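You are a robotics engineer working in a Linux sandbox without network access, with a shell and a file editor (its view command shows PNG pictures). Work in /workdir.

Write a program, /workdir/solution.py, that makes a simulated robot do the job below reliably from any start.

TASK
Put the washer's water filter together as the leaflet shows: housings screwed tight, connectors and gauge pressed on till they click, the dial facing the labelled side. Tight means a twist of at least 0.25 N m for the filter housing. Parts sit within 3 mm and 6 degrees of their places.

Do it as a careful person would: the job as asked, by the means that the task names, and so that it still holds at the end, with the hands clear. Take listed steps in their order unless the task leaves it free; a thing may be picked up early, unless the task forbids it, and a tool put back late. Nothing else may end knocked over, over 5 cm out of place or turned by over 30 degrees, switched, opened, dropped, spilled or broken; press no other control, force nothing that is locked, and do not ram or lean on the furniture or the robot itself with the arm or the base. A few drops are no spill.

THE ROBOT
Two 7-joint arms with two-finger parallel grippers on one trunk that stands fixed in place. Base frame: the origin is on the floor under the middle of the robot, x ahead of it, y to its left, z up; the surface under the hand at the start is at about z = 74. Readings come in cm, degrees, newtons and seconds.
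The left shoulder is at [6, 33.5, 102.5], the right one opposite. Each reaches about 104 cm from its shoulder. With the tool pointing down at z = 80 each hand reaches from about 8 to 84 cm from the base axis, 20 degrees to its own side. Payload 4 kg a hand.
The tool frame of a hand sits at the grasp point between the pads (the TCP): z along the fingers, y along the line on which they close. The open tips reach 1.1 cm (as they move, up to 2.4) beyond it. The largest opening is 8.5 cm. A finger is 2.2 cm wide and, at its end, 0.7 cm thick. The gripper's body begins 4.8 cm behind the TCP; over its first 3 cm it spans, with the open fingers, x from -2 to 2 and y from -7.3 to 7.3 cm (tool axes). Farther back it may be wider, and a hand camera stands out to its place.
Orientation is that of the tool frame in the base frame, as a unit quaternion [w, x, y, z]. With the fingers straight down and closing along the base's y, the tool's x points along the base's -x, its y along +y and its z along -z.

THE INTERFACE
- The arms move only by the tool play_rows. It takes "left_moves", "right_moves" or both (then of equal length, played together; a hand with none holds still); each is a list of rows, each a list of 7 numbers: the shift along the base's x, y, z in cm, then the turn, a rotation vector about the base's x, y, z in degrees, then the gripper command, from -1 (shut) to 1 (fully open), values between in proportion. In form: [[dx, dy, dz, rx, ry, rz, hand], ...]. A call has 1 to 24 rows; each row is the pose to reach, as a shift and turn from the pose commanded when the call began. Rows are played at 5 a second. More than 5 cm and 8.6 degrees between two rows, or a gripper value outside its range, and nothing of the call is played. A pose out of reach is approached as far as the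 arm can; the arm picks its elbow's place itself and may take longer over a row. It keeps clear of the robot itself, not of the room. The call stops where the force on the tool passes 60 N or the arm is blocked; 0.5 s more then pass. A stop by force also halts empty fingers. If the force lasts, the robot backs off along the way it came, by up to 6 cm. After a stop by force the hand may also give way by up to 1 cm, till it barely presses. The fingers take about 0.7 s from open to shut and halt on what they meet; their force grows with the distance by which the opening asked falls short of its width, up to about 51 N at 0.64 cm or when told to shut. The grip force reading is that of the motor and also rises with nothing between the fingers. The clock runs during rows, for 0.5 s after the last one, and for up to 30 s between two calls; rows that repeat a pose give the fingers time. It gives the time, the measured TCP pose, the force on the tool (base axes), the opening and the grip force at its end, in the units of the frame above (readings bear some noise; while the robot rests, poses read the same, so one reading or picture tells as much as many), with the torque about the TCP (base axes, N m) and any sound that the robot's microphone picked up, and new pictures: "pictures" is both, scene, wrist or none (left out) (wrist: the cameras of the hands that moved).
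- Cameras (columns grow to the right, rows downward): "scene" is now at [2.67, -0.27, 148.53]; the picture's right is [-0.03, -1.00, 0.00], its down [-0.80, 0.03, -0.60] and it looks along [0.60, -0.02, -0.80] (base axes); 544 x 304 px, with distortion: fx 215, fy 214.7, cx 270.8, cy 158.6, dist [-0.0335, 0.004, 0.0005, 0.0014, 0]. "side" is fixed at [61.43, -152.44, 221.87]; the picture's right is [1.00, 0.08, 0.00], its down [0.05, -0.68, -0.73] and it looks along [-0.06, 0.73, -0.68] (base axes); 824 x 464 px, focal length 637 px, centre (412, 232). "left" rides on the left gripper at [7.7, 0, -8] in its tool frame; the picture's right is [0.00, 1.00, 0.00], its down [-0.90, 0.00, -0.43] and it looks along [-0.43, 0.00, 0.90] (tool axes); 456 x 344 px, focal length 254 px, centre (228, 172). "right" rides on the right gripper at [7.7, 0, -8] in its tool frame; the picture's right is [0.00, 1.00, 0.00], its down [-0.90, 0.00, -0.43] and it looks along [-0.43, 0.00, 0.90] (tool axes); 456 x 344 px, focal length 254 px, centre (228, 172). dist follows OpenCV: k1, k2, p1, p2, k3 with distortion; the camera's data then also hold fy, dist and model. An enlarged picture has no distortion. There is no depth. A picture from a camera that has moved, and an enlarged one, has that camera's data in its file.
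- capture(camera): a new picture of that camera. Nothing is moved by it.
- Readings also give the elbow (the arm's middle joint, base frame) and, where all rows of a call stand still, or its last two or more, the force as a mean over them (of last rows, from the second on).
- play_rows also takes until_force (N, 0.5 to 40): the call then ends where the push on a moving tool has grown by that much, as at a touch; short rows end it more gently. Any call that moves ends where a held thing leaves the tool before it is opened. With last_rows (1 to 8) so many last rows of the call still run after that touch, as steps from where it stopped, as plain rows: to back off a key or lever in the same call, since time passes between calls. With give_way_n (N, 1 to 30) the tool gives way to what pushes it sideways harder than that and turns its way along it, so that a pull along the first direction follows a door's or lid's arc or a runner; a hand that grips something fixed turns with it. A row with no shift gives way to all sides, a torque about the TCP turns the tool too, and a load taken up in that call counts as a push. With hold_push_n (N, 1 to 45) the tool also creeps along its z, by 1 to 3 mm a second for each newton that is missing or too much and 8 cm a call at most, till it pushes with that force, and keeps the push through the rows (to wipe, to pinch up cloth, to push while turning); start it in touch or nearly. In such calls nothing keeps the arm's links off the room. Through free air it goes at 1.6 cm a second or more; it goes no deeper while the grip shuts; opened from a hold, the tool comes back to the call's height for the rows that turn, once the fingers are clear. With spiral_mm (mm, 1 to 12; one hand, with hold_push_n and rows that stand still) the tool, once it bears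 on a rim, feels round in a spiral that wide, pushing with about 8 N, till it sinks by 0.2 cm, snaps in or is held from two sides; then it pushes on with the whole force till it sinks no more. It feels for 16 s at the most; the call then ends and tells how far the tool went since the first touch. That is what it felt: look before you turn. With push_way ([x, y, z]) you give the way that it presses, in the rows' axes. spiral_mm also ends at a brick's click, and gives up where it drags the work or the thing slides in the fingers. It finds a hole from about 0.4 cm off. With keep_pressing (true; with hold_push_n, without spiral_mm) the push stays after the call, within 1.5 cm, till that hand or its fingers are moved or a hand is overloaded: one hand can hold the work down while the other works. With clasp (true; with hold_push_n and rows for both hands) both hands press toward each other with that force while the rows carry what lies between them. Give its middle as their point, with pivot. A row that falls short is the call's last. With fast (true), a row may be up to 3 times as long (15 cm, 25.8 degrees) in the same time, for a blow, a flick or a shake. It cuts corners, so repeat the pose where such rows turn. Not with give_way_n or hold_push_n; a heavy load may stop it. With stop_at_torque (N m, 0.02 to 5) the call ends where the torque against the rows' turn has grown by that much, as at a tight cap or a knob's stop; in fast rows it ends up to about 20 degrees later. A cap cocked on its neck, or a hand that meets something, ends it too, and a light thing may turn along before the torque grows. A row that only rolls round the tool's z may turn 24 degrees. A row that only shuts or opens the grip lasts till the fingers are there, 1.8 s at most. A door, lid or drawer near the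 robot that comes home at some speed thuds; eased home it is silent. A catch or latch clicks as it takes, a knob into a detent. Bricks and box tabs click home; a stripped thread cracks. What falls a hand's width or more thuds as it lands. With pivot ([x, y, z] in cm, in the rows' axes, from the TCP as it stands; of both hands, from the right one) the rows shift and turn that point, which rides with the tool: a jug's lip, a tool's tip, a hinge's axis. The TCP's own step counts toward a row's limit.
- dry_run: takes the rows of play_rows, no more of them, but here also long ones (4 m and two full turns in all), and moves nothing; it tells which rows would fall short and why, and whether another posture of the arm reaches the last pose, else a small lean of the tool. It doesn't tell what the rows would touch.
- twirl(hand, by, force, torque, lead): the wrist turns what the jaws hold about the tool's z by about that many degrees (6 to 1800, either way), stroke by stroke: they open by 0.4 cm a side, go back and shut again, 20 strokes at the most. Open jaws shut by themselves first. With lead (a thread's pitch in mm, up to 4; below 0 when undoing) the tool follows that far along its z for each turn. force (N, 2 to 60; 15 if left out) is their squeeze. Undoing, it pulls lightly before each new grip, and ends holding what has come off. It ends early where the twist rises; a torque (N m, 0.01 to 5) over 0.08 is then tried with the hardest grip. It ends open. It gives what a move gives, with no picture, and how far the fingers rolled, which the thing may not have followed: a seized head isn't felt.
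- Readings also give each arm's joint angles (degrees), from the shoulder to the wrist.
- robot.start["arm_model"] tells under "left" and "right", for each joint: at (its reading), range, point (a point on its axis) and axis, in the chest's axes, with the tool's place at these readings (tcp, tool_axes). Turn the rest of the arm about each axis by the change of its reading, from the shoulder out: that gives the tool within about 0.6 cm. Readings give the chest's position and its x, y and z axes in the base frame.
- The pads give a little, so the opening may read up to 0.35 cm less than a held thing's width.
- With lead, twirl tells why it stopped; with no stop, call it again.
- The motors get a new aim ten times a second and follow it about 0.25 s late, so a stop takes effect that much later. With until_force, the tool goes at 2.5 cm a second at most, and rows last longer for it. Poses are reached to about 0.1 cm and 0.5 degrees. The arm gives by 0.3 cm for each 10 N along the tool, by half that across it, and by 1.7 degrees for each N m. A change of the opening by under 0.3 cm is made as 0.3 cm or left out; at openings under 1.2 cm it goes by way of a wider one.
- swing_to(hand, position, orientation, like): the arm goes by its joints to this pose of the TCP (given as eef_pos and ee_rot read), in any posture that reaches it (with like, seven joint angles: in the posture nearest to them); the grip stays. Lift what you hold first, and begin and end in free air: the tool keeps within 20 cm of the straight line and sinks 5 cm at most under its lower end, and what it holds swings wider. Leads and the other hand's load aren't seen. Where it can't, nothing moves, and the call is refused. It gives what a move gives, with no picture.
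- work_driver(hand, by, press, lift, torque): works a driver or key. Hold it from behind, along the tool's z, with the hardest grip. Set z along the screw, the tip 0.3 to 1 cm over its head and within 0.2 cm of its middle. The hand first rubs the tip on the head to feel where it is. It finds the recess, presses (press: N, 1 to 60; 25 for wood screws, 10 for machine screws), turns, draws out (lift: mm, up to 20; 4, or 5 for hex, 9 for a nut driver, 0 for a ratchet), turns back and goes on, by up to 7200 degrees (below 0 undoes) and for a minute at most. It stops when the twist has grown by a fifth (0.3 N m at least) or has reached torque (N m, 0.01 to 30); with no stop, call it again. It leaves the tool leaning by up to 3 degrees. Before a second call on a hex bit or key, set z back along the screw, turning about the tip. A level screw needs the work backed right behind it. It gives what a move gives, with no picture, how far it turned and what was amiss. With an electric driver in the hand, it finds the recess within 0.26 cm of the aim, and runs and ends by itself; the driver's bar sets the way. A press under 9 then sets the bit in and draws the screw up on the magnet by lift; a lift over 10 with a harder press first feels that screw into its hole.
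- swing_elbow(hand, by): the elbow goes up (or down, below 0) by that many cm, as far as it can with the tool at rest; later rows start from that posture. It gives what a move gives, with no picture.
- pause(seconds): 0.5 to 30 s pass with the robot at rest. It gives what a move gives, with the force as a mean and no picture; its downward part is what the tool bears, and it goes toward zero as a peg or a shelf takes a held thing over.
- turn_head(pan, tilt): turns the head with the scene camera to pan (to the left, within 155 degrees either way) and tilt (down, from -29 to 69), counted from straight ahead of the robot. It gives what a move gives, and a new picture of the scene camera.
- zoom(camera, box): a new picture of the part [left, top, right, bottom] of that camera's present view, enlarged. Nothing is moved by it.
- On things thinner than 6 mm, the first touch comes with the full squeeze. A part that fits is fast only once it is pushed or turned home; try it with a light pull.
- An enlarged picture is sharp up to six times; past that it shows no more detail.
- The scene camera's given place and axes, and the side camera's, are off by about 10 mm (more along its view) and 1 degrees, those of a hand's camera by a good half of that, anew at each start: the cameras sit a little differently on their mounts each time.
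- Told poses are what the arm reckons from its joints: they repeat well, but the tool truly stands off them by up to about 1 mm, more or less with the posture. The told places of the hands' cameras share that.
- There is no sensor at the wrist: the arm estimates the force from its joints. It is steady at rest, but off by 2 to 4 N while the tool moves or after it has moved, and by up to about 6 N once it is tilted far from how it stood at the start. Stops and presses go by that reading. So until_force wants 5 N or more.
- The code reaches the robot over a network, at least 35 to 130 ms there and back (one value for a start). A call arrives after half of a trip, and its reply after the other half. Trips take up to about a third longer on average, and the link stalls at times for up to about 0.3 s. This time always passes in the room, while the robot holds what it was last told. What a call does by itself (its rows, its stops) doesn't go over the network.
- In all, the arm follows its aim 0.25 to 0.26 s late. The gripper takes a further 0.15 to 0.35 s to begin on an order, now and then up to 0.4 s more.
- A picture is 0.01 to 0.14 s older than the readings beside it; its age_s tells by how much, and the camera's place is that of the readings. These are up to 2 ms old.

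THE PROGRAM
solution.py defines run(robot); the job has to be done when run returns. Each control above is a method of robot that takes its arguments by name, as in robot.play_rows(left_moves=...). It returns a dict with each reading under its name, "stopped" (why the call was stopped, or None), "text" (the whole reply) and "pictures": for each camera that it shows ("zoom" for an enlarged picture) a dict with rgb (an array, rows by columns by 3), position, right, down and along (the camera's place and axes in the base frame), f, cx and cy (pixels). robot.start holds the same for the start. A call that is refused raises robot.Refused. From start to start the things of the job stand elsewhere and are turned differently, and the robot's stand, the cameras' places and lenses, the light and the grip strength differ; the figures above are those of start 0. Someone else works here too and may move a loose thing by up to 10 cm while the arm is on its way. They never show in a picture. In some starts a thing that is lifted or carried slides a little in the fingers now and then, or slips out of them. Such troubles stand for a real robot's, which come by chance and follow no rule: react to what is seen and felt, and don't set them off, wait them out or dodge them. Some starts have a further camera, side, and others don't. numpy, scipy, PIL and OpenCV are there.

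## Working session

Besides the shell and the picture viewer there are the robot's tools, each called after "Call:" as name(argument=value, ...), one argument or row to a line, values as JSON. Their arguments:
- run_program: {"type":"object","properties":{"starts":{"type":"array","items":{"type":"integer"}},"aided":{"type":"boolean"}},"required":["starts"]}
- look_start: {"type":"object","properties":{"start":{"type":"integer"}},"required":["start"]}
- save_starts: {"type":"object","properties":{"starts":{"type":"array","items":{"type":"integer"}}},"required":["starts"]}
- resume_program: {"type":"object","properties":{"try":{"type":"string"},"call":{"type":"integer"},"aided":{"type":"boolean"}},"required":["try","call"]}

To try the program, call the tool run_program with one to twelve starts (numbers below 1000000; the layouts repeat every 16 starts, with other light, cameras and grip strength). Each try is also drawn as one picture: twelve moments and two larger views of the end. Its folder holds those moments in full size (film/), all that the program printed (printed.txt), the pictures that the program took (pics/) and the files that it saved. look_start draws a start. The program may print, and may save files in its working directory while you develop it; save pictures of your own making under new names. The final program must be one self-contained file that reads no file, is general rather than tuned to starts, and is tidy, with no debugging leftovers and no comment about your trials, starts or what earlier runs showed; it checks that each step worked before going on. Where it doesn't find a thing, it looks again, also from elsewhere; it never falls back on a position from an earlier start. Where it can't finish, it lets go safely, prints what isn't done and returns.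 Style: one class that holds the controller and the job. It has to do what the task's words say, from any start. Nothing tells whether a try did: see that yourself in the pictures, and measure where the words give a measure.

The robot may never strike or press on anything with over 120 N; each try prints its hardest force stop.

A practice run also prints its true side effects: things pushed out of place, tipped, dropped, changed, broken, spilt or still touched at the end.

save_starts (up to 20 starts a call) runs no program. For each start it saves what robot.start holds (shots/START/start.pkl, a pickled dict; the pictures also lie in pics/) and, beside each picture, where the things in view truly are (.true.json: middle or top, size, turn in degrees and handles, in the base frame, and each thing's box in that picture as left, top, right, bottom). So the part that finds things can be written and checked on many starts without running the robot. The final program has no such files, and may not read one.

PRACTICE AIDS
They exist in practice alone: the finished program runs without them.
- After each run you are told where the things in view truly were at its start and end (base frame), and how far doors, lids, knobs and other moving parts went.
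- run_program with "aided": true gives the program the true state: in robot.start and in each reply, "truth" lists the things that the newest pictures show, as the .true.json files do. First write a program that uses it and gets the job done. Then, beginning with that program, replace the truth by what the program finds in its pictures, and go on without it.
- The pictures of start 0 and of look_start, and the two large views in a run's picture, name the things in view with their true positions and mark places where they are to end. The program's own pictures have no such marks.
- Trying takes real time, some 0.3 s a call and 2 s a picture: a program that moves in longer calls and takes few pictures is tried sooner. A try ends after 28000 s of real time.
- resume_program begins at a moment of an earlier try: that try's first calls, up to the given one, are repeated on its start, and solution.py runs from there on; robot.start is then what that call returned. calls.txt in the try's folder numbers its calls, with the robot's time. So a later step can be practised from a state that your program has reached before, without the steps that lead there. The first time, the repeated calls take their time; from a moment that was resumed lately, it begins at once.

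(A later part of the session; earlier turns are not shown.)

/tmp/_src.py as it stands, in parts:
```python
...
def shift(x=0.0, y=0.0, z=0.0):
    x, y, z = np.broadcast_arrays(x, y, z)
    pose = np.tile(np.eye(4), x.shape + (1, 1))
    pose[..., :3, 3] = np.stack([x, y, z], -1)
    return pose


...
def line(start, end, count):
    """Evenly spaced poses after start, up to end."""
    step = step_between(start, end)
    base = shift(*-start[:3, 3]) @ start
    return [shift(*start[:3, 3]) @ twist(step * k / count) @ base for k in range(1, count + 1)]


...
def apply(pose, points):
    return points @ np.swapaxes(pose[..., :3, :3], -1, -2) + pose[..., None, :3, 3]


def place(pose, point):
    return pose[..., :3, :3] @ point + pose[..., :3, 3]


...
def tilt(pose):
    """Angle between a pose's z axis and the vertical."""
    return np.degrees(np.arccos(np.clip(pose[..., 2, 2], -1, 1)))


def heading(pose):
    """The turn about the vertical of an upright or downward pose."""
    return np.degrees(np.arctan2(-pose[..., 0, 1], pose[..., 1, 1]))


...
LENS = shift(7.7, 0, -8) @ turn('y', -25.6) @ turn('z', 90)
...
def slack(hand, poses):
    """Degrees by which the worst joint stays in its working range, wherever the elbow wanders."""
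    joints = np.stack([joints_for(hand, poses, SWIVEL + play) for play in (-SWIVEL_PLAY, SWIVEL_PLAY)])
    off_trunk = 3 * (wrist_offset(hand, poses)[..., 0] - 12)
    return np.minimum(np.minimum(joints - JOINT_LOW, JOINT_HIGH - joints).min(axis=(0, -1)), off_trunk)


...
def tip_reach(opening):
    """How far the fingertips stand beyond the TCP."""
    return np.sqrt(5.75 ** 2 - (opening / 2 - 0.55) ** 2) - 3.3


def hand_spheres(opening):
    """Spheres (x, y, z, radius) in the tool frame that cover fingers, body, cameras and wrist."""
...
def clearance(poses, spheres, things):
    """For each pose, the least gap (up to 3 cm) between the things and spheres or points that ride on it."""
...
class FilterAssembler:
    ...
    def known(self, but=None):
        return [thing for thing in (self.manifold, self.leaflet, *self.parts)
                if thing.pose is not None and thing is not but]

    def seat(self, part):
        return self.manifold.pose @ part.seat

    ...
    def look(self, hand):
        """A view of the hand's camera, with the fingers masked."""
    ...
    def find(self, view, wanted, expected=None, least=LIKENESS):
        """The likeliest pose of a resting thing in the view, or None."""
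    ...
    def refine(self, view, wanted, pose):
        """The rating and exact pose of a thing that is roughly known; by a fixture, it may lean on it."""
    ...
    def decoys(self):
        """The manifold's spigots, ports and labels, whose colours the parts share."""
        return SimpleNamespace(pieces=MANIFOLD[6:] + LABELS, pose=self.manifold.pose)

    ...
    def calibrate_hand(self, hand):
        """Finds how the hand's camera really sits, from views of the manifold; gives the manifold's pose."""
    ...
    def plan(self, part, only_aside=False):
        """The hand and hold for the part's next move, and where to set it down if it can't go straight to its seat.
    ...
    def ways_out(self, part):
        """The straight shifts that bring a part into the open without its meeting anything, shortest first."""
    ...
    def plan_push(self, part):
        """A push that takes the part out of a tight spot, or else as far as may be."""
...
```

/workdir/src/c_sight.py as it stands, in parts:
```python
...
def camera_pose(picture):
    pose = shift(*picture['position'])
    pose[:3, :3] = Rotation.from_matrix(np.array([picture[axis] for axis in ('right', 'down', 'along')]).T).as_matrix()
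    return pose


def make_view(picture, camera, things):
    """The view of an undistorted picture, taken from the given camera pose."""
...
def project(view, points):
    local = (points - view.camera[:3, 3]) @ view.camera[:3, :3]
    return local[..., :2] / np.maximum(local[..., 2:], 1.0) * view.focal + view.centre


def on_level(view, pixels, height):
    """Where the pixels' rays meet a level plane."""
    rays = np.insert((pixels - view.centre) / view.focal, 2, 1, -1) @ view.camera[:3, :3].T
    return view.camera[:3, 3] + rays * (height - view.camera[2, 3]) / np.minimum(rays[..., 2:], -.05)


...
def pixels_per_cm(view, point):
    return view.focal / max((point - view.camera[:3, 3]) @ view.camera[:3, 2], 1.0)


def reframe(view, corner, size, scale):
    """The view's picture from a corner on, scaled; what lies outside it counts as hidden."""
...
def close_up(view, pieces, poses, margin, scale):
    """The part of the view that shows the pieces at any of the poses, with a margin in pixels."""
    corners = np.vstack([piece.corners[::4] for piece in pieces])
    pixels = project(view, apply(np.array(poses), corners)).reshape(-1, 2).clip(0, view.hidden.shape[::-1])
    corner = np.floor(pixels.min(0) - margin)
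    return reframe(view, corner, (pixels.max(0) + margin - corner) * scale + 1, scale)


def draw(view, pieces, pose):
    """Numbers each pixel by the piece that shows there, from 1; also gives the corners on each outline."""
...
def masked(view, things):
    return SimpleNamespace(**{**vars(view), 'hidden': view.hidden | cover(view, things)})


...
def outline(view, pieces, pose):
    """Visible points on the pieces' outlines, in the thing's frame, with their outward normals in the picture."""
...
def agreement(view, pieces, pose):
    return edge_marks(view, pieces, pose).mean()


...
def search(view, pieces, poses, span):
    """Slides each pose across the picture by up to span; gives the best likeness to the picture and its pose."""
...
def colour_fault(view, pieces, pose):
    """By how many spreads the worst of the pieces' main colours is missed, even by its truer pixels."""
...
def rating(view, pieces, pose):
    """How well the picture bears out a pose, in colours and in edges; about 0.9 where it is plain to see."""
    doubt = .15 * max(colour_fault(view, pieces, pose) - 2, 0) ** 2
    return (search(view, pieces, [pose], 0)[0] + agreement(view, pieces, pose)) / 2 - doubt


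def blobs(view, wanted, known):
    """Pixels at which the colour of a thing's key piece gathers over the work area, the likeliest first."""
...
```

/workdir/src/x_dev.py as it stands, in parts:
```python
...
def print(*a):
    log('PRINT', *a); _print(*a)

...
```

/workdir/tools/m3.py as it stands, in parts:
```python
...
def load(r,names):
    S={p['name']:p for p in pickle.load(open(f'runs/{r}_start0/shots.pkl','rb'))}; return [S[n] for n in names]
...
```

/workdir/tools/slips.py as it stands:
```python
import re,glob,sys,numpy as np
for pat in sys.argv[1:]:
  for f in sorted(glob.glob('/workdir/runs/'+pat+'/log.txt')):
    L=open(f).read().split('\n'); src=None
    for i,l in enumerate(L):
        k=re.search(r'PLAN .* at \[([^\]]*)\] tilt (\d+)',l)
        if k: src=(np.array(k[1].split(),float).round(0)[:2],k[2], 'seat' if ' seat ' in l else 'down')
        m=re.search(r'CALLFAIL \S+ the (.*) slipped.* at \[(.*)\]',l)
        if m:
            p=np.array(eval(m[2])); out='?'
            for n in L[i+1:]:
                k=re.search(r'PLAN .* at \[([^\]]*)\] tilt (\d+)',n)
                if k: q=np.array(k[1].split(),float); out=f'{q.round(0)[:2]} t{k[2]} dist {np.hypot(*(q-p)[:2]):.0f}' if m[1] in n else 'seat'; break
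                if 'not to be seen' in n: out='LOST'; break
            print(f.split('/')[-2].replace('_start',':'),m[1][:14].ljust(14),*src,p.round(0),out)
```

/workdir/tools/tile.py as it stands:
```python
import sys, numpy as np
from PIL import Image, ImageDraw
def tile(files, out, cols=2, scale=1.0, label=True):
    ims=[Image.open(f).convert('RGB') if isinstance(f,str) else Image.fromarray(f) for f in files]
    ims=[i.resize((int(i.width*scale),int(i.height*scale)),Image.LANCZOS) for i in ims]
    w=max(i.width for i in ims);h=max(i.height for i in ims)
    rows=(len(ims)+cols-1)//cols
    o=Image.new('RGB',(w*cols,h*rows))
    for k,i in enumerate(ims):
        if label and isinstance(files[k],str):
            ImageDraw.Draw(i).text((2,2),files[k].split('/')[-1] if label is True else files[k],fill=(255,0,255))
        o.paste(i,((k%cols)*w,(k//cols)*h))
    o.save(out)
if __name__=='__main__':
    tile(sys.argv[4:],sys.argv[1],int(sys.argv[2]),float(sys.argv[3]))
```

View /workdir/runs/039_start158/film.png

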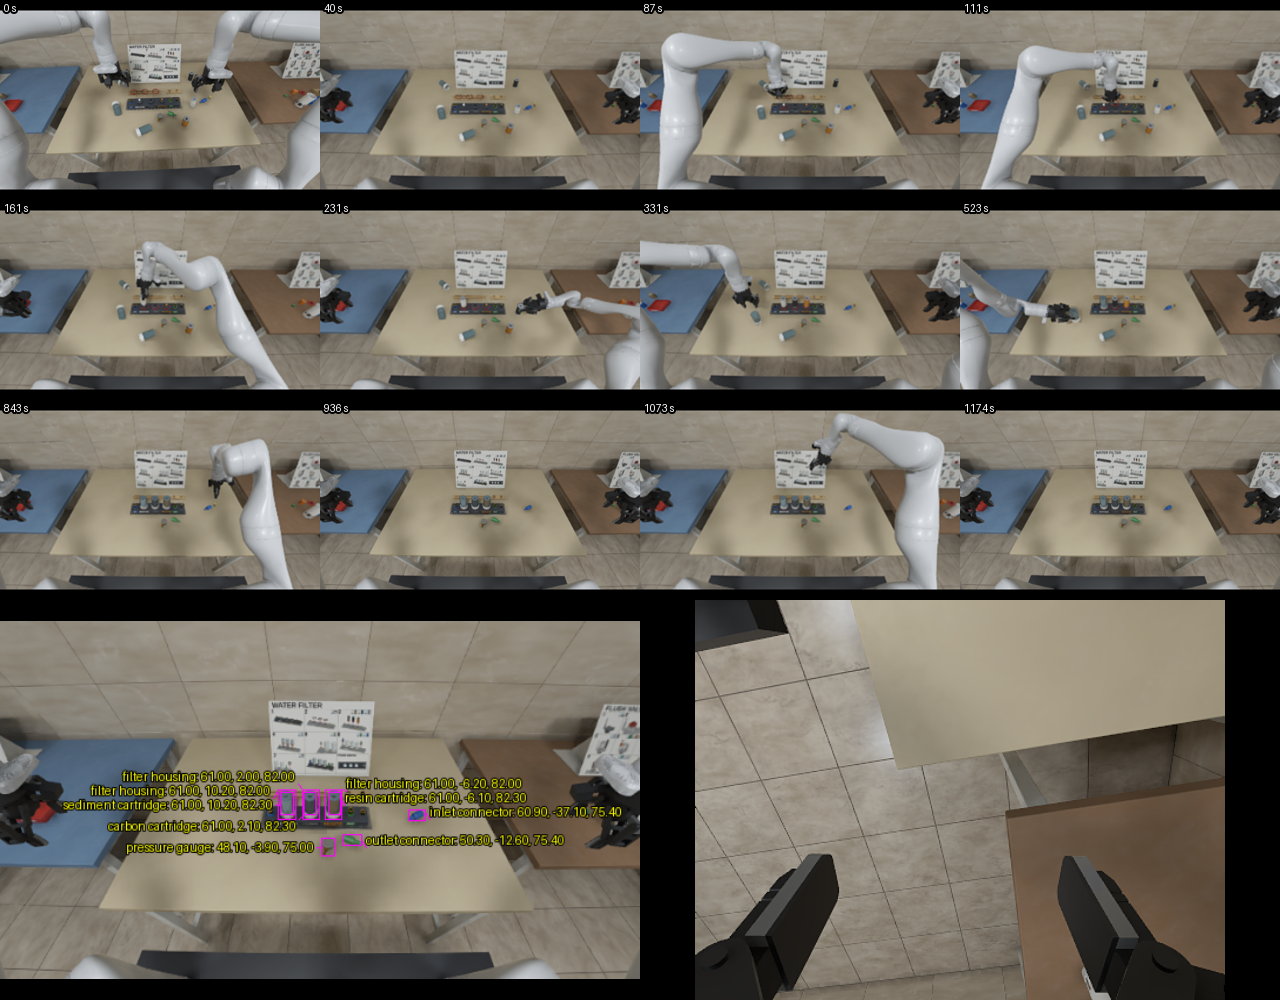

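```bash
cd /workdir/runs/039_start158/pics && python ../../../tools/tile.py /tmp/o.png 3 1 384_right.png 398_left.png 415_left.png 419_left.png 428_right.png 433_right.png 454_left.png 458_left.png 481_right.png
```

```text
(no output)
```

View /tmp/o.png

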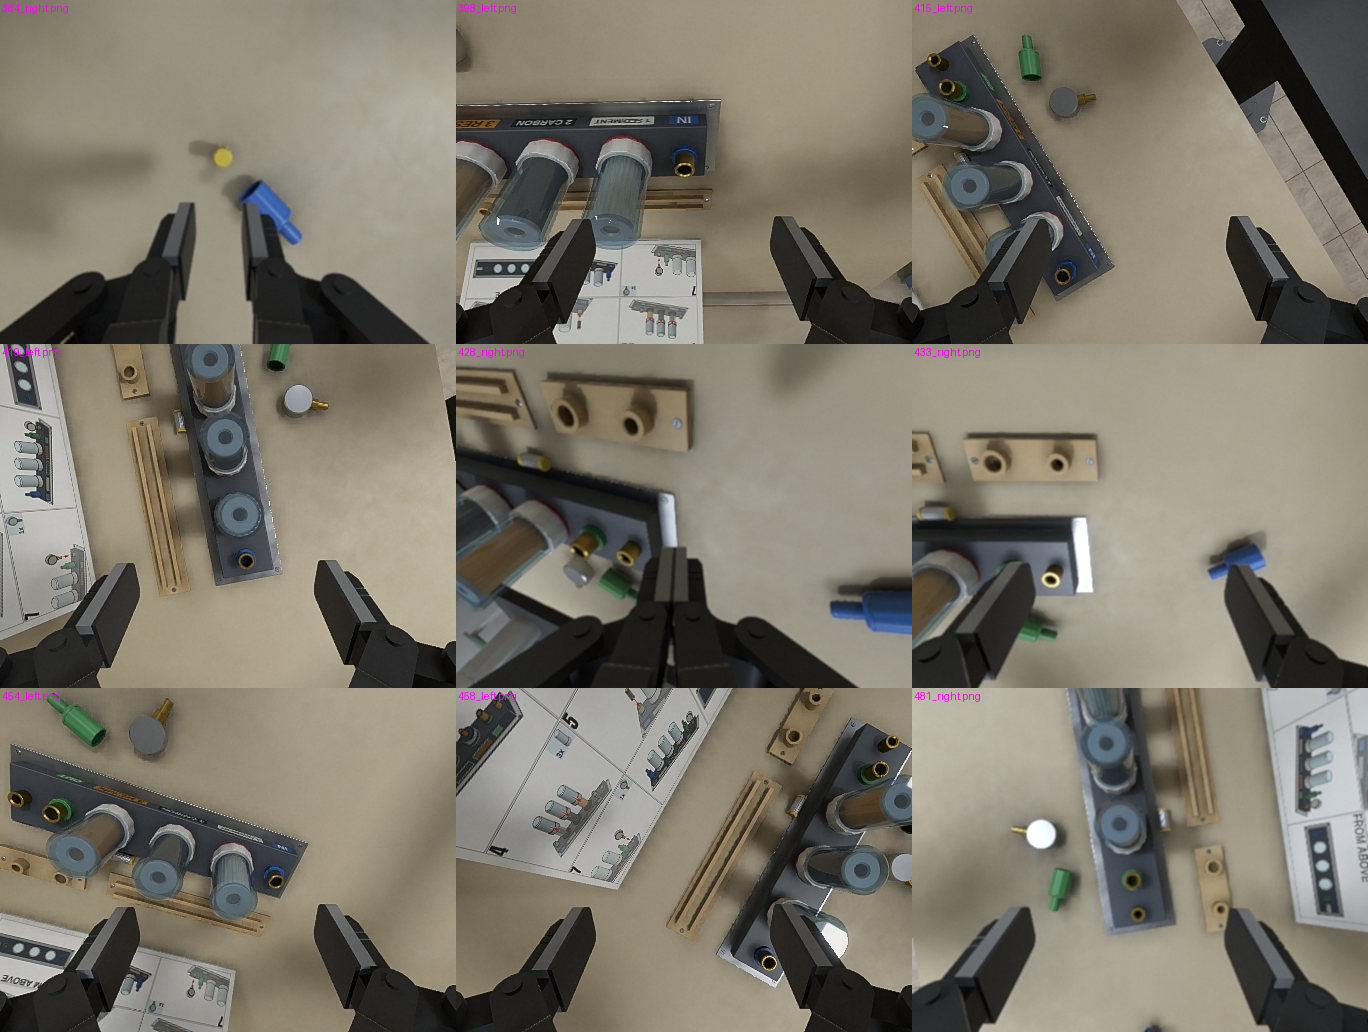

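```bash
cd /workdir && cat tools/rec.py; cat runs/039_start158/pics/419_left.json; python tools/slips.py '02[789]_*' '03*' | awk '{print}' | cut -c1-130; ls runs/039_start158/pics | grep png | sed -n 14,24p | tr '\n' ' '; cat exp/roll.py
```

```text
only='abcdefg'
exec(open('/workdir/tools/dev.py').read())
parts=parts_in_order()
def truth_of(r,part,c):
    word={'ring':'ring','housing':'housing'}.get(part.kind,part.name)
    ts=[t for t in r['truth'] or [] if word in t['name']]
    return min(ts,key=lambda t:length(c-t['centre'])) if ts else None
def recs(pat):
    for d in sorted(glob.glob('runs/'+pat)):
        if os.path.exists(d+'/recs.pkl'):
            for r in pickle.load(open(d+'/recs.pkl','rb')):
                r['run']=d[5:]; yield r
class Fake(FilterAssembler):
    def __init__(s,r):
        super().__init__(SimpleNamespace(start={}))
        s.r=r; s.mount_error[r['hand']]=r['err']
        for t,p in zip((s.manifold,s.leaflet,*s.parts),r['poses']): t.pose=p
        s.table=s.manifold.pose[2,3]
        s.state[r['hand']+'_width']=r['width']
        if r['load']: s.load=SimpleNamespace(hand=r['hand'],part=s.parts[r['load'][0]],pose=r['load'][1],hold=SimpleNamespace(width=r['width']))
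    def call(s,*a,**k): return {'pictures':{s.r['hand']:s.r['pic']}}
    def pose(s,h): return s.r['tool']
def save(ims,cols,scale=1):
    tile([np.ascontiguousarray(i) for i in ims],'/tmp/o.png',cols,scale)
{"position": [61.88, 9.66, 112.03], "right": [-0.9852, 0.1715, -0.0079], "down": [0.1714, 0.9852, 0.0077], "along": [0.0091, 0.0062, -0.9999], "f": 253.7, "cx": 228.0, "cy": 172.0, "age_s": 0.04}030:100 resin cartridg [45. -7.] 0 seat [54. -6. 91.] [42.  3.] t90 dist 14
030:100 housing of the [59. 33.] 90 down [51. 29. 84.] [53. 45.] t90 dist 16
030:100 strainer       [50. 14.] 0 seat [51. 14. 88.] [52. 13.] t90 dist 1
030:102 inlet connecto [ 77. -35.] 90 down [70.  2. 82.] [77.  4.] t90 dist 8
030:102 inlet connecto [77.  4.] 90 down [77.  4. 79.] [77.  5.] t90 dist 1
030:102 gauge          [ 58. -28.] 90 seat [ 59. -29.  80.] [ 58. -26.] t90 dist 3
030:104 housing of the [45. 14.] 1 seat [48. 12. 95.] [60. 27.] t90 dist 19
030:104 gauge          [ 65. -23.] 90 seat [ 64. -25.  80.] [ 65. -21.] t90 dist 4
030:105 strainer       [ 87. -50.] 0 down [51.  6. 89.] [ 54. -11.] t90 dist 17
030:109 sealing ring o [73. -2.] 0 seat [60. -8. 81.] seat
030:109 housing of the [56. 37.] 90 down [60. 36. 89.] [56. 44.] t90 dist 9
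030:97 strainer       [ 61. -38.] 0 seat [66. -3. 85.] [64.  2.] t90 dist 5
030:97 outlet connect [ 53. -31.] 90 down [ 54. -27.  87.] [ 57. -33.] t90 dist 6
030:98 inlet connecto [45.  7.] 90 down [47.  8. 81.] [45.  7.] t90 dist 2
038:120 housing of the [65. 42.] 0 seat [66. 33. 93.] [65. 37.] t0 dist 4
038:120 housing of the [60. 27.] 90 down [48.  3. 91.] [50. 13.] t0 dist 10
038:120 housing of the [50. 13.] 0 seat [ 54.  10. 100.] [47. 19.] t90 dist 11
038:120 strainer       [ 45. -19.] 0 seat [ 45. -19.  81.] [ 46. -16.] t90 dist 2
016_zoom.png 021_right.png 026_right.png 031_right.png 039_left.png 043_left.png 048_left.png 052_left.png 062_left.png 068_left.png 075_left.png 

import zlib
class Exp(Dev):
    armed = False
    def play(self, hand, steps, **options):
        if self.load and not options and len(steps) >= 5 and self.armed:
            self.armed = False; k = int(self.rng.integers(3, min(len(steps), 12)))
            shut, wide = -1, min(1, 2 * (self.load.hold.width + 1.5) / FULL_OPENING - 1)
            steps = [*steps, steps[-1], steps[-1], steps[-1]]
            rows = [[*map(float, s), float(shut if i < max(k - 2, 0) else wide)] for i, s in enumerate(steps[:min(k + 2, 24)])]
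            load, self.load = self.load, None
            self.call('play_rows', **{f'{hand}_moves': rows}, pictures='none'); log(self.t(), 'CHAOS', load.part.name, 'at', self.state[hand + '_eef_pos'])
            word = 'housing' if load.part.kind == 'housing' else load.part.name; last = np.array(self.state[hand + '_eef_pos']); t0 = self.state['time_s']; tr = []
            for dt in (0, .5, .5, .5, .5, 1, 1, 2, 2, 4, 6):
                if dt: self.call('pause', seconds=dt)
                r = self.call('capture', camera='scene')
                ts = [t for t in r['truth'] if word in t['name']]
                if ts: last = np.array(min(ts, key=lambda t: length(last - t['centre']))['centre']); tr.append((self.state['time_s'] - t0, *last))
            tr = np.array(tr); log('TRACK', load.part.kind, 'z', self.state[hand + '_eef_pos'][2], tr[0, 1:3], tr[-1, 1:], 't', tr[[1, 2, 4, 6, 8, -1], 0].round(1) if len(tr) > 8 else '', 'd', length(tr[:, 1:3] - tr[0, 1:3]).round(0))
            raise RuntimeError('drop')
        return super().play(hand, steps, **options)
    def run(self):
        self.rng = np.random.default_rng(zlib.crc32(self.robot.start['pictures']['scene']['rgb'].tobytes())); self.prepare()
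        for i in (6, 3, 10, 7, 9, 4, 8, 11, 6, 5, 7):
            part = self.working = self.parts[i]; self.armed = True
            try:
                if part.pose is not None: self.advance(part, False)
            except RuntimeError as e: log(e)
            self.armed = False; self.free_hands(); self.take_stock(*self.overview())
Dev = Exp
```

```bash
cd /workdir && cat > tools/old.py <<'EOF'
# offline replay of a clean run's pictures: job = rebuild(run, manifold_xy, seated_count)
import glob, json, sys, time
from PIL import Image
for f in sorted(glob.glob('/workdir/src/[a-w]_*.py')): exec(open(f).read())
sys.path.insert(0, '/workdir/tools'); from tile import tile
np.set_printoptions(precision=2, suppress=True, linewidth=200)
def picture(path):
    p = json.load(open(path[:-4] + '.json')); p['rgb'] = np.array(Image.open(path).convert('RGB')); return p
class Old(FilterAssembler):
    def __init__(s, run, xy, seated):
        super().__init__(SimpleNamespace(start={})); s.dir = f'/workdir/runs/{run}/pics/'
        s.manifold.pose = shift(*xy, 74); ms = []
        for hand in ('right', 'left'):
            s.queue = sorted(glob.glob(s.dir + f'*_{hand}.png'))[1:4]; ms.append(s.calibrate_hand(hand))
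        s.manifold.pose = line(*ms, 2)[0]; s.table = s.manifold.pose[2, 3]
        for p in s.parts[:seated]: p.pose, p.seated = s.seat(p), True
    def look_from(s, hand, *a): return s.view(s.queue.pop(0).split('/')[-1][:-4])
    def view(s, name, width=8.5):
        s.pic = picture(s.dir + name + '.png'); s.hand = name.split('_')[1]; s.state[s.hand + '_width'] = width
        return s.look(s.hand)
    def call(s, *a, **k): return {'pictures': {s.hand: s.pic}}
    def pose(s, h): return camera_pose(s.pic) @ np.linalg.inv(LENS)
def crop(view, part, pose, size=200, span=4):
    c = project(view, place(pose, part.middle)); r = span * pixels_per_cm(view, place(pose, part.middle))
    w = reframe(view, c - r, (size, size), size / 2 / r); im = (w.rgb * 150).clip(0, 255).astype(np.uint8); out = im.copy()
    out[w.hidden] = out[w.hidden] // 2 + (60, 0, 0)
    for p in project(w, apply(pose, outline(SimpleNamespace(**{**vars(w), 'hidden': w.hidden & False}), part.pieces, pose)[0])): cv2.circle(out, tuple(np.round(p).astype(int).tolist()), 0, (0, 255, 0))
    return np.hstack([im, out])
EOF
cat > /tmp/a.py <<'EOF'
exec(open('/workdir/tools/old.py').read())
j = Old('039_start158', (61, 2), 9); st = j.parts[9]; ims = []
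print(j.manifold.pose[:3, 3])
for name, w in (('419_left', 8.5), ('428_right', 0), ('433_right', 8.5), ('458_left', 8.5), ('481_right', 8.5), ('485_right', 8.5)):
    v = masked(j.view(name, w), [j.decoys(), *j.parts[:9]])
    P = j.find(v, st)
    print(name, None if P is None else (place(P, st.middle), tilt(P), rating(v, st.pieces, P)), 'blobs', [on_level(v, b, 75)[:2].round(0).tolist() for b in blobs(v, st, j.known())])
    if name == '419_left': G = P
    best = max((j.refine(v, st, shift(y=dy) @ G) for dy in np.arange(-6, 1, .5)), key=lambda r: r[0])
    print('   best', best[0], place(best[1], st.middle), tilt(best[1]), 'search', search(v, st.pieces, [best[1]], 0)[0], 'agree', agreement(v, st.pieces, best[1]), 'fault', colour_fault(v, st.pieces, best[1]))
    ims.append(crop(v, st, best[1]))
tile(ims, '/tmp/o.png', 3)
EOF
python /tmp/a.py
```

```text
Traceback (most recent call last):
  File "/tmp/a.py", line 1, in <module>
    exec(open('/workdir/tools/old.py').read())
    ~~~~^^^^^^^^^^^^^^^^^^^^^^^^^^^^^^^^^^^^^^
  File "<string>", line 4, in <module>
  File "<string>", line 4
    def look(self, hand):
IndentationError: unexpected indent
```

View /tmp/o.png

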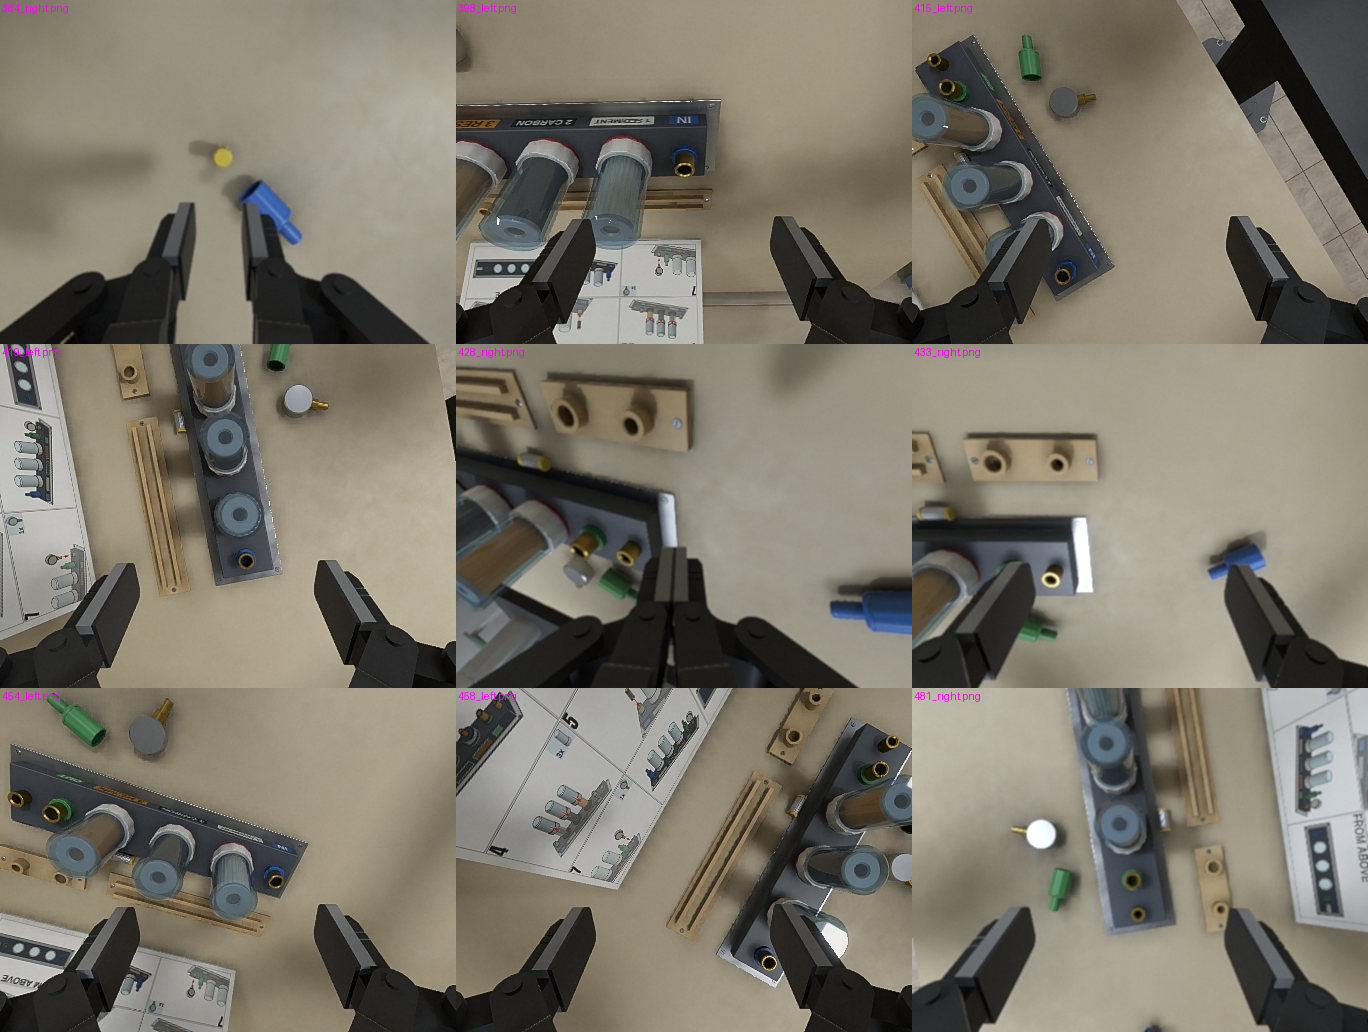

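```bash
cd /workdir && sed -i "s|^for f in sorted(glob.glob('/workdir/src/\[a-w\]_\*.py')): exec(open(f).read())|exec(''.join(open(f).read() for f in sorted(glob.glob('/workdir/src/[a-w]_*.py'))))|" tools/old.py && python /tmp/a.py
```

```text
[60.98  2.   73.99]
419_left (array([66.81, -4.84, 74.69]), np.float64(89.99818657814428), np.float64(0.5674224193436719)) blobs [[46.0, -3.0], [45.0, -3.0], [67.0, -3.0], [47.0, -4.0], [46.0, -2.0], [66.0, -3.0], [47.0, -3.0]]
   best 0.5674471706706685 [66.81 -4.84 74.69] 89.99652315243542 search 0.5683718323707581 agree 0.6636242048061693 fault 2.568922
428_right None blobs [[67.0, -6.0]]
   best 0.3069687829458898 [66.77 -4.93 74.69] 89.98673009621194 search 0.6083132028579712 agree 0.7473264428067576 fault 3.5723677
433_right None blobs [[67.0, -6.0]]
   best 0.43693050583253823 [66.86 -5.03 74.69] 90.00725154748933 search 0.600549042224884 agree 0.7689472405125801 fault 3.2853472
458_left None blobs [[67.0, -4.0]]
   best 0.4323379162556159 [66.82 -4.84 74.69] 89.98889540401403 search 0.5914382338523865 agree 0.6301537282479261 fault 3.090743
481_right None blobs [[46.0, -3.0], [45.0, -3.0], [47.0, -4.0]]
   best 0.45546461026166174 [66.9  -4.97 74.69] 90.0024100956399 search 0.4620896279811859 agree 0.5436551224250455 fault 2.5621848
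485_right None blobs [[103.0, -6.0]]
   best 0.5088972472991975 [66.87 -4.92 74.69] 90.00863931371623 search 0.5124265551567078 agree 0.6166688251190249 fault 2.6091
```

View /tmp/o.png

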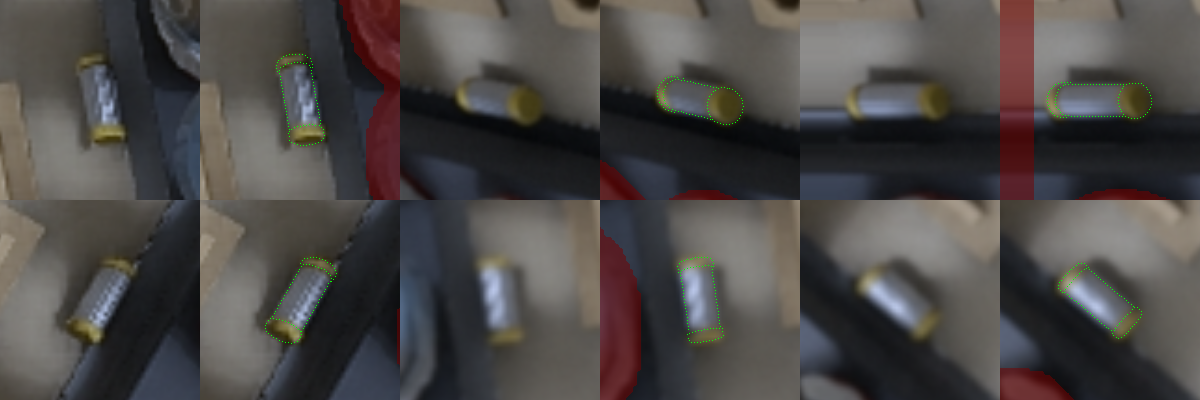

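```bash
cd /workdir && awk '$2>835 && $2<925' runs/039_start158/calls.txt | grep -v zoom | tr '\n' ';'
```

```text
333 838.0 s twirl;334 839.5 s play_rows;335 839.6 s capture;336 843.4 s play_rows;337 844.9 s play_rows;338 848.0 s swing_to;339 848.9 s play_rows;340 849.0 s capture;341 850.0 s play_rows;342 850.8 s play_rows;343 853.8 s play_rows;344 855.2 s play_rows;345 856.0 s play_rows;346 860.6 s play_rows;347 864.8 s play_rows;348 865.6 s play_rows;349 868.2 s swing_to;350 869.0 s play_rows;351 873.0 s play_rows;352 874.5 s play_rows;353 875.6 s pause;354 875.7 s capture;355 879.0 s play_rows;356 879.8 s play_rows;357 880.9 s turn_head;368 891.3 s play_rows;369 892.9 s play_rows;370 894.0 s pause;371 894.1 s capture;372 895.5 s play_rows;373 896.5 s play_rows;374 897.6 s pause;375 897.7 s capture;376 904.1 s play_rows;377 905.7 s play_rows;378 910.5 s play_rows;379 912.0 s play_rows;380 915.9 s play_rows;381 924.8 s play_rows;
```

```bash
cd /workdir && cat > /tmp/a.py <<'EOF'
exec(open('/workdir/tools/old.py').read())
import pickle
j = Old('039_start158', (61, 2), 9); st = j.parts[9]
v = masked(j.view('419_left'), [j.decoys(), *j.parts[:9]]); st.pose = j.find(v, st)
pic = picture(j.dir + '411_zoom.png'); lv = make_view(pic, camera_pose(pic), []); j.leaflet.pose = j.find(lv, j.leaflet); print('leaflet', j.leaflet.pose[:3, 3], heading(j.leaflet.pose))
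print('axis', st.pose[:3, 2], 'plan', j.plan(st))
print('ways', [w.round(1).tolist() for w in j.ways_out(st)])
hand, start, way = j.plan_push(st)
tip = place(start, (0, 0, tip_reach(0)))
print(hand, 'tip', tip, 'way', way, 'axes', start[:3, :3].T)
for name, w in (('419_left', 8.5), ('428_right', 0), ('433_right', 8.5), ('458_left', 8.5), ('481_right', 8.5), ('485_right', 8.5)):
    v = j.view(name, w); P = j.refine(v, st, st.pose)[1]; c = close_up(v, st.pieces, [P], 2, 1); L = draw(c, st.pieces, P)[0]
    for k in ((1, 3), (2,)):
        r, g, b = np.log((c.rgb[np.isin(L, k)] + .06) / 1.06).T
        print(name, k, np.percentile(np.c_[r - g, b - g, g], [25, 50, 75], axis=0).T.round(2).tolist())
EOF
python /tmp/a.py | sed 's/\([0-9]\.[0-9][0-9]\)[0-9]*/\1/g'
```

```text
leaflet [84.74 -0.25 74.21] -0.70
axis [0.01 1.   0.  ] plan None
ways [[0.0, -20.0, 0.0], [-0.0, 30.0, 0.0], [1.5, 2.6, 0.0], [1.5, -2.6, 0.0]]
right tip [66.81 -1.34 75.64] way [  0.01 -21.     0.  ] axes [[ 0.97  0.05 -0.23]
 [-0.05 -0.91 -0.41]
 [-0.23  0.41 -0.88]]
419_left (1, 3) [[0.05, 0.06, 0.08], [-0.48, -0.32, -0.25], [-0.84, -0.52, -0.24]]
419_left (2,) [[-0.07, -0.05, -0.01], [0.05, 0.12, 0.16], [-0.63, -0.46, -0.3]]
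428_right (1, 3) [[0.06, 0.08, 0.1], [-0.7, -0.47, -0.35], [-0.85, -0.79, -0.49]]
428_right (2,) [[-0.05, -0.01, 0.01], [-0.01, 0.03, 0.11], [-0.54, -0.48, -0.39]]
433_right (1, 3) [[0.06, 0.08, 0.1], [-0.61, -0.4, -0.27], [-0.89, -0.7, -0.42]]
433_right (2,) [[-0.07, -0.03, -0.01], [0.04, 0.08, 0.16], [-0.46, -0.36, -0.21]]
458_left (1, 3) [[0.04, 0.07, 0.1], [-0.47, -0.33, -0.22], [-0.88, -0.59, -0.3]]
458_left (2,) [[-0.07, -0.04, -0.01], [0.05, 0.1, 0.16], [-0.56, -0.4, -0.28]]
481_right (1, 3) [[0.03, 0.05, 0.07], [-0.3, -0.22, -0.17], [-0.49, -0.37, -0.24]]
481_right (2,) [[-0.07, -0.05, -0.02], [0.06, 0.13, 0.16], [-0.37, -0.21, 0.04]]
485_right (1, 3) [[0.04, 0.05, 0.06], [-0.32, -0.23, -0.16], [-0.52, -0.36, -0.27]]
485_right (2,) [[-0.07, -0.05, -0.02], [0.05, 0.12, 0.17], [-0.4, -0.23, 0.04]]
```

```bash
cd /workdir; awk '$2>880 && $2<965' runs/039_start150/calls.txt | grep -v zoom | sed 's/ s play_rows//' | tr '\n' ';'
```

```text
326 881.5;327 881.7 s capture;328 884.6;329 885.4;330 888.6 s swing_to;331 889.5;332 889.6 s capture;333 890.6;334 891.6;335 894.6;336 895.9;337 896.7;338 901.9;339 903.5;340 904.3;341 907.1 s swing_to;342 908.7;343 908.8 s capture;344 909.9;345 910.7;346 913.7;347 915.4;348 916.5;349 916.6 s capture;350 921.4;351 922.2;352 925.5;353 926.4;354 927.5 s pause;355 927.6 s capture;356 936.5;357 938.1;358 941.9;359 942.9;360 943.0 s capture;361 945.0;362 945.8;363 949.6;364 950.9;365 951.8;366 957.3;367 959.6;368 960.9;369 961.9;
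```

```bash
cd /workdir && awk '$2>960 && $2<985' runs/039_start150/calls.txt | grep -v zoom | sed 's/ s play_rows//' | tr '\n' ';'; cat > solution.py <<'EOF'
def run(robot):
    s = robot.start
    print(s['right_eef_pos'], s['right_width'], s['stopped'], [l for l in s['text'].split('\n') if 'heard' in l])
    for k in range(8):
        r = robot.capture(camera='scene')
        print([(t['centre'], t.get('tilt')) for t in r['truth'] if 'inlet' in t['name']], robot.pause(seconds=.5)['time_s'])
EOF
```

```text
368 960.9;369 961.9;370 967.9;371 969.6;372 972.8;373 973.7;374 974.8 s pause;375 975.0 s capture;376 979.0;377 979.9;378 981.0 s turn_head;
```

Call:
resume_program(
  try="039_start150",
  call=367,
  aided=true,
)

```text
start 150: the program ran to its end; ended at 970 s after 16 calls; force stops 0; side effects: ut filter inlet on the floor; picture: runs/040_start150/film.png
truly, at the start (base frame, cm): sealing ring middle [67.5, 15.7, 75.4], turned -90.0 degrees; sediment cartridge middle [71.2, -41.6, 78.0], turned 176.0 degrees; sealing ring middle [67.5, 7.0, 75.4], turned -90.0 degrees; carbon cartridge middle [56.9, -41.2, 78.0], turned -164.0 degrees; sealing ring middle [67.5, -1.7, 75.4], turned -90.0 degrees; resin cartridge middle [47.1, -27.2, 78.0], turned 42.0 degrees; mesh strainer middle [64.6, -36.5, 75.6], turned 42.0 degrees; filter housing middle [43.9, 9.9, 76.8], turned -50.0 degrees; filter housing middle [59.0, 30.2, 76.8], turned 103.0 degrees; filter housing middle [77.3, 30.0, 76.8], turned 50.0 degrees; inlet connector middle [77.1, -34.4, 75.4], turned 38.0 degrees; outlet connector middle [36.5, -4.8, 75.4], turned 40.0 degrees; pressure gauge middle [58.1, -27.5, 75.0], turned 37.0 degrees; leaflet middle [91.6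, 0.8, 87.3], turned -90.0 degrees
truly, at the end (base frame, cm): sealing ring middle [56.0, 10.3, 76.9], turned -104.0 degrees; sediment cartridge middle [56.0, 10.2, 82.3], turned -151.0 degrees; sealing ring middle [56.0, 1.9, 76.9], turned -82.0 degrees; carbon cartridge middle [56.0, 2.0, 82.3], turned -167.0 degrees; sealing ring middle [56.0, -6.2, 76.9], turned -79.0 degrees; resin cartridge middle [56.0, -6.1, 82.3], turned 60.0 degrees; mesh strainer middle [56.0, 16.6, 79.1], turned -124.0 degrees; filter housing middle [56.0, -6.2, 82.0], turned -129.0 degrees; filter housing middle [56.0, 2.0, 82.0], turned 179.0 degrees; filter housing middle [56.0, 10.2, 82.0], turned -178.0 degrees; inlet connector middle [63.3, 59.3, 1.4], turned 47.0 degrees; outlet connector middle [36.5, -4.8, 75.4], turned 40.0 degrees; pressure gauge middle [58.1, -27.5, 75.0], turned 37.0 degrees
[49.93, 26.86, 80.16] 0.0 stopped in row 8 (right hand): the held thing left the tool; the commanded pose is now the measured one []
[([37.3, 43.7, 75.4], 90)] 960.9
[([33.7, 74.1, 3.6], 109)] 962.2
[([63.3, 59.3, 1.4], 90)] 963.5
[([63.3, 59.3, 1.4], 90)] 964.8
[([63.3, 59.3, 1.4], 90)] 966.0
[([63.3, 59.3, 1.4], 90)] 967.3
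[([63.3, 59.3, 1.4], 90)] 968.6
[([63.3, 59.3, 1.4], 90)] 969.9
```

```bash
cd /workdir && cp bak/039/solution_clean.py solution.py; cat tools/kin.sh; cat tools/kin.py 2>/dev/null; nproc
```

```text
#!/bin/sh
cd /workdir; python tools/kin.py $1 $2 2 $3 > /tmp/k0.txt 2>&1 & python tools/kin.py $1 $(($2+1)) 2 $3 > /tmp/k1.txt 2>&1; wait; cat /tmp/k0.txt /tmp/k1.txt | sort -n
"""ideal kinematic dry run of the whole job: kin.py known|random first step count"""
only='abcdefg'
import os; os.environ['OMP_NUM_THREADS']='1'; os.environ['OPENBLAS_NUM_THREADS']='1'
exec(open('/workdir/tools/dev.py').read())
F=pickle.load(open('view/found.pkl','rb'))
class Kin(FilterAssembler):
    def __init__(s,poses):
        super().__init__(SimpleNamespace(start={}))
        for t,p in zip((s.manifold,s.leaflet,*s.parts),poses): t.pose=p
        for kind in ('ring','housing'):
            alike=[p for p in s.parts if p.kind==kind]
            for p,q in zip(alike,sorted((p.pose for p in alike),key=lambda q:-q[1,3])): p.pose=q
        s.T={h:shift(36,60*SIDES[h],104)@pointing_down(100*SIDES[h]) for h in SIDES}
        for h in SIDES: s.state[h+'_width']=8.5
        s.trips=[]; s.notes=[]; s.worst=(9,'')
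    def pose(s,h): return s.T[h].copy()
    def joints(s,h): return joints_for(h,s.T[h])
    def cramped(s,*a): return False
    def play(s,h,steps,**o):
        T0=s.T[h]
        for st in [*steps,steps[-1],steps[-1],steps[-1]]:
            s.T[h]=shift(*T0[:3,3])@twist(st)@shift(*-T0[:3,3])@T0
            if s.carries(h):
                p=s.load.part; P=s.load_pose(); s.trips[-1][1].append([*place(P,p.middle),lowest(P,p.points)-s.table,slack(h,s.T[h])])
    def feel(s,h,goal,stride=.5): s.T[h]=goal; return 0
    def grip(s,h,o): s.opening[h]=s.state[h+'_width']=o; return o
    def take(s,h,part,hold,poses):
        s.T[h]=s.stand_off(h,part,hold,poses); s.state[h+'_width']=hold.width
        s.load,part.pose=SimpleNamespace(hand=h,part=part,hold=hold,pose=hold.pose),None; s.trips.append((part.kind,[]))
    def travel(s,h,goal,opening=None):
        super().travel(h,goal,opening)
        if opening is not None: s.state[h+'_width']=s.opening[h]
    def locate(s,h,part): pass
    def measure_load(s): pass
    def seat_seen(s,v,part): return s.seat(part)
    def lower(s,h,part,goal): s.T[h]=goal; return True
    def push_clear(s,part): s.notes.append(f'push {part.name} {place(part.pose,part.middle)[:2].round()}'); super().push_clear(part)
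    def fasten(s,part):
        s.let_go(); part.pose,part.seated=s.seat(part),True
    def prepare(s): pass
    def take_up_again(s,part): raise KeyError(part.name)
def random_layout(seed):
    rng=np.random.default_rng(seed); A=FilterAssembler(SimpleNamespace(start={}))
    M=A.manifold.pose=shift(rng.choice([56,61]),rng.choice([-8,-3,2,7]),74)
    ref=F[RUNS[rng.integers(len(RUNS))]]; A.leaflet.pose=shift(*(M-ref[0])[:3,3])@ref[1]
    for k,p in enumerate(A.parts):
        if p.kind=='ring': p.pose=M@shift(11.5,13.7-8.7*k,1.2); continue
        while True:
            dx,dy=rng.uniform(-23,31),rng.uniform(-2,46) if p.kind=='housing' else rng.uniform(-46,8)
            if np.hypot((dx-3)/32,dy/50)>1.15: continue
            lying=p.kind in('housing','connector','gauge') or p.kind=='strainer' and rng.random()<.2
            rest=p.lying[0] if lying else np.eye(4)
            P=M@shift(dx,dy)@turn('z',rng.uniform(0,360))@rest
            if clearance(P,p.points[::3],A.known()[:1])>.3 and clearance(P,p.points[::3],A.known()[1:])>2: p.pose=P; break
    return [t.pose for t in (A.manifold,A.leaflet,*A.parts)]
if __name__=='__main__':
  for k in range(int(sys.argv[2]),int(sys.argv[4]),int(sys.argv[3])):
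    if sys.argv[1]=='known' and k>=len(RUNS): break
    A=Kin(F[RUNS[k]] if sys.argv[1]=='known' else random_layout(k)); out=[]; t0=time.time()
    start={p.name:place(p.pose,p.middle)[:2].round() for p in A.parts}
    _p=print; print=lambda *a: out.append(a[0])
    try: A.run()
    except KeyError as e: out.append(f'FAIL {e} {start[e.args[0]]}')
    print=_p; edge=A.manifold.pose[0,3]-35; risks=[]; sl=[]; hs=[]; ns=[]
    for kind,tr in A.trips:
        tr=np.array(tr)
        if kind in('ring','gauge'): continue
        d=np.minimum(tr[:,0]-edge,65-np.abs(tr[:,1]-A.manifold.pose[1,3]+2)); sl.append(round(tr[:,4].min())); hs.append(tr[:,3].mean()); ns.append(len(tr)); risks.append((np.exp(-d/10).mean(),kind[:4],round(d[0]),round(d.min()),round(d[-1])))
    print(k,'carries',len(A.trips),f'risk {np.mean([r[0] for r in risks]):.3f}',f'h {np.mean(hs):.1f} n {np.mean(ns):.0f} slack',sorted(sl)[:3],[r[1:] for r in risks if r[3]<15],*A.notes,*[o for o in out if 'put together' not in o],f'{time.time()-t0:.0f}s',flush=True)
2
```

```bash
cd /workdir && python - <<'EOF'
s = open('tools/kin.py').read()
s = s.replace("slack(h,s.T[h])])", "slack(h,s.T[h]),clearance(shift(*place(P,p.middle)[:2],s.table+.5),np.zeros((1,4)),[s.manifold])<2.5,clearance(s.T[h],hand_spheres(s.load.hold.width),s.known())])")
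i = s.index("        d=np.minimum(tr[:,0]-edge")
s = s[:i] + """        d=np.minimum(tr[:,0]-edge,65-np.abs(tr[:,1]-A.manifold.pose[1,3]+2)); sl.append(round(tr[:,4].min())); hs.append(tr[:,3].sum()); ns.append(len(tr)); risks.append((np.exp(-d/10).sum(),kind[:4],round(d[0]),round(d.min()),round(d[-1]))); over.append(tr[:,5].sum()); gaps.append(tr[:,6].min())
    pickle.dump((A.manifold.pose,A.trips),open(f'/tmp/trips{k}.pkl','wb'))
    print(k,'carries',len(A.trips),f'rows {sum(ns)} over {sum(over):.0f} edge {np.sum([r[0] for r in risks]):.1f}',f'h {sum(hs)/sum(ns):.1f} gap {min(gaps):.1f} slack',sorted(sl)[:2],[r[1:] for r in risks if r[3]<min(15,r[2]-1,r[4]-1)],*A.notes,*[o for o in out if 'put together' not in o],f'{time.time()-t0:.0f}s',flush=True)
"""
s = s.replace("risks=[]; sl=[]", "over=[]; gaps=[]; risks=[]; sl=[]")
open('tools/kin.py', 'w').write(s)
EOF
tools/kin.sh known 0 16 | tee /tmp/base.txt
```

```text
0 carries 19 rows 446 over 207 edge 19.5 h 7.1 gap 1.7 slack [19, 19] [] 32s
1 carries 18 rows 457 over 225 edge 17.2 h 8.0 gap 1.4 slack [18, 20] [] 27s
2 carries 22 rows 529 over 211 edge 35.3 h 7.1 gap 1.7 slack [11, 19] [] 48s
3 carries 21 rows 469 over 224 edge 21.1 h 7.1 gap 1.7 slack [17, 21] [] 44s
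4 carries 22 rows 522 over 216 edge 31.9 h 7.5 gap 1.7 slack [15, 17] [] 49s
5 carries 19 rows 461 over 212 edge 22.2 h 7.1 gap 1.4 slack [12, 19] [] 33s
6 carries 19 rows 441 over 192 edge 27.4 h 7.7 gap 1.7 slack [18, 19] [] 33s
7 carries 20 rows 468 over 211 edge 29.1 h 7.9 gap 1.7 slack [14, 19] [] 35s
8 carries 21 rows 477 over 203 edge 27.1 h 7.7 gap 1.7 slack [17, 18] [] 43s
9 carries 19 rows 467 over 232 edge 23.8 h 8.1 gap 1.7 slack [16, 19] [] 34s
10 carries 19 rows 430 over 210 edge 24.0 h 8.0 gap 0.7 slack [12, 18] [] 32s
11 carries 19 rows 489 over 243 edge 27.8 h 8.1 gap 1.7 slack [19, 19] [] 28s
12 carries 19 rows 508 over 236 edge 23.1 h 7.6 gap 1.4 slack [14, 16] [] 31s
```

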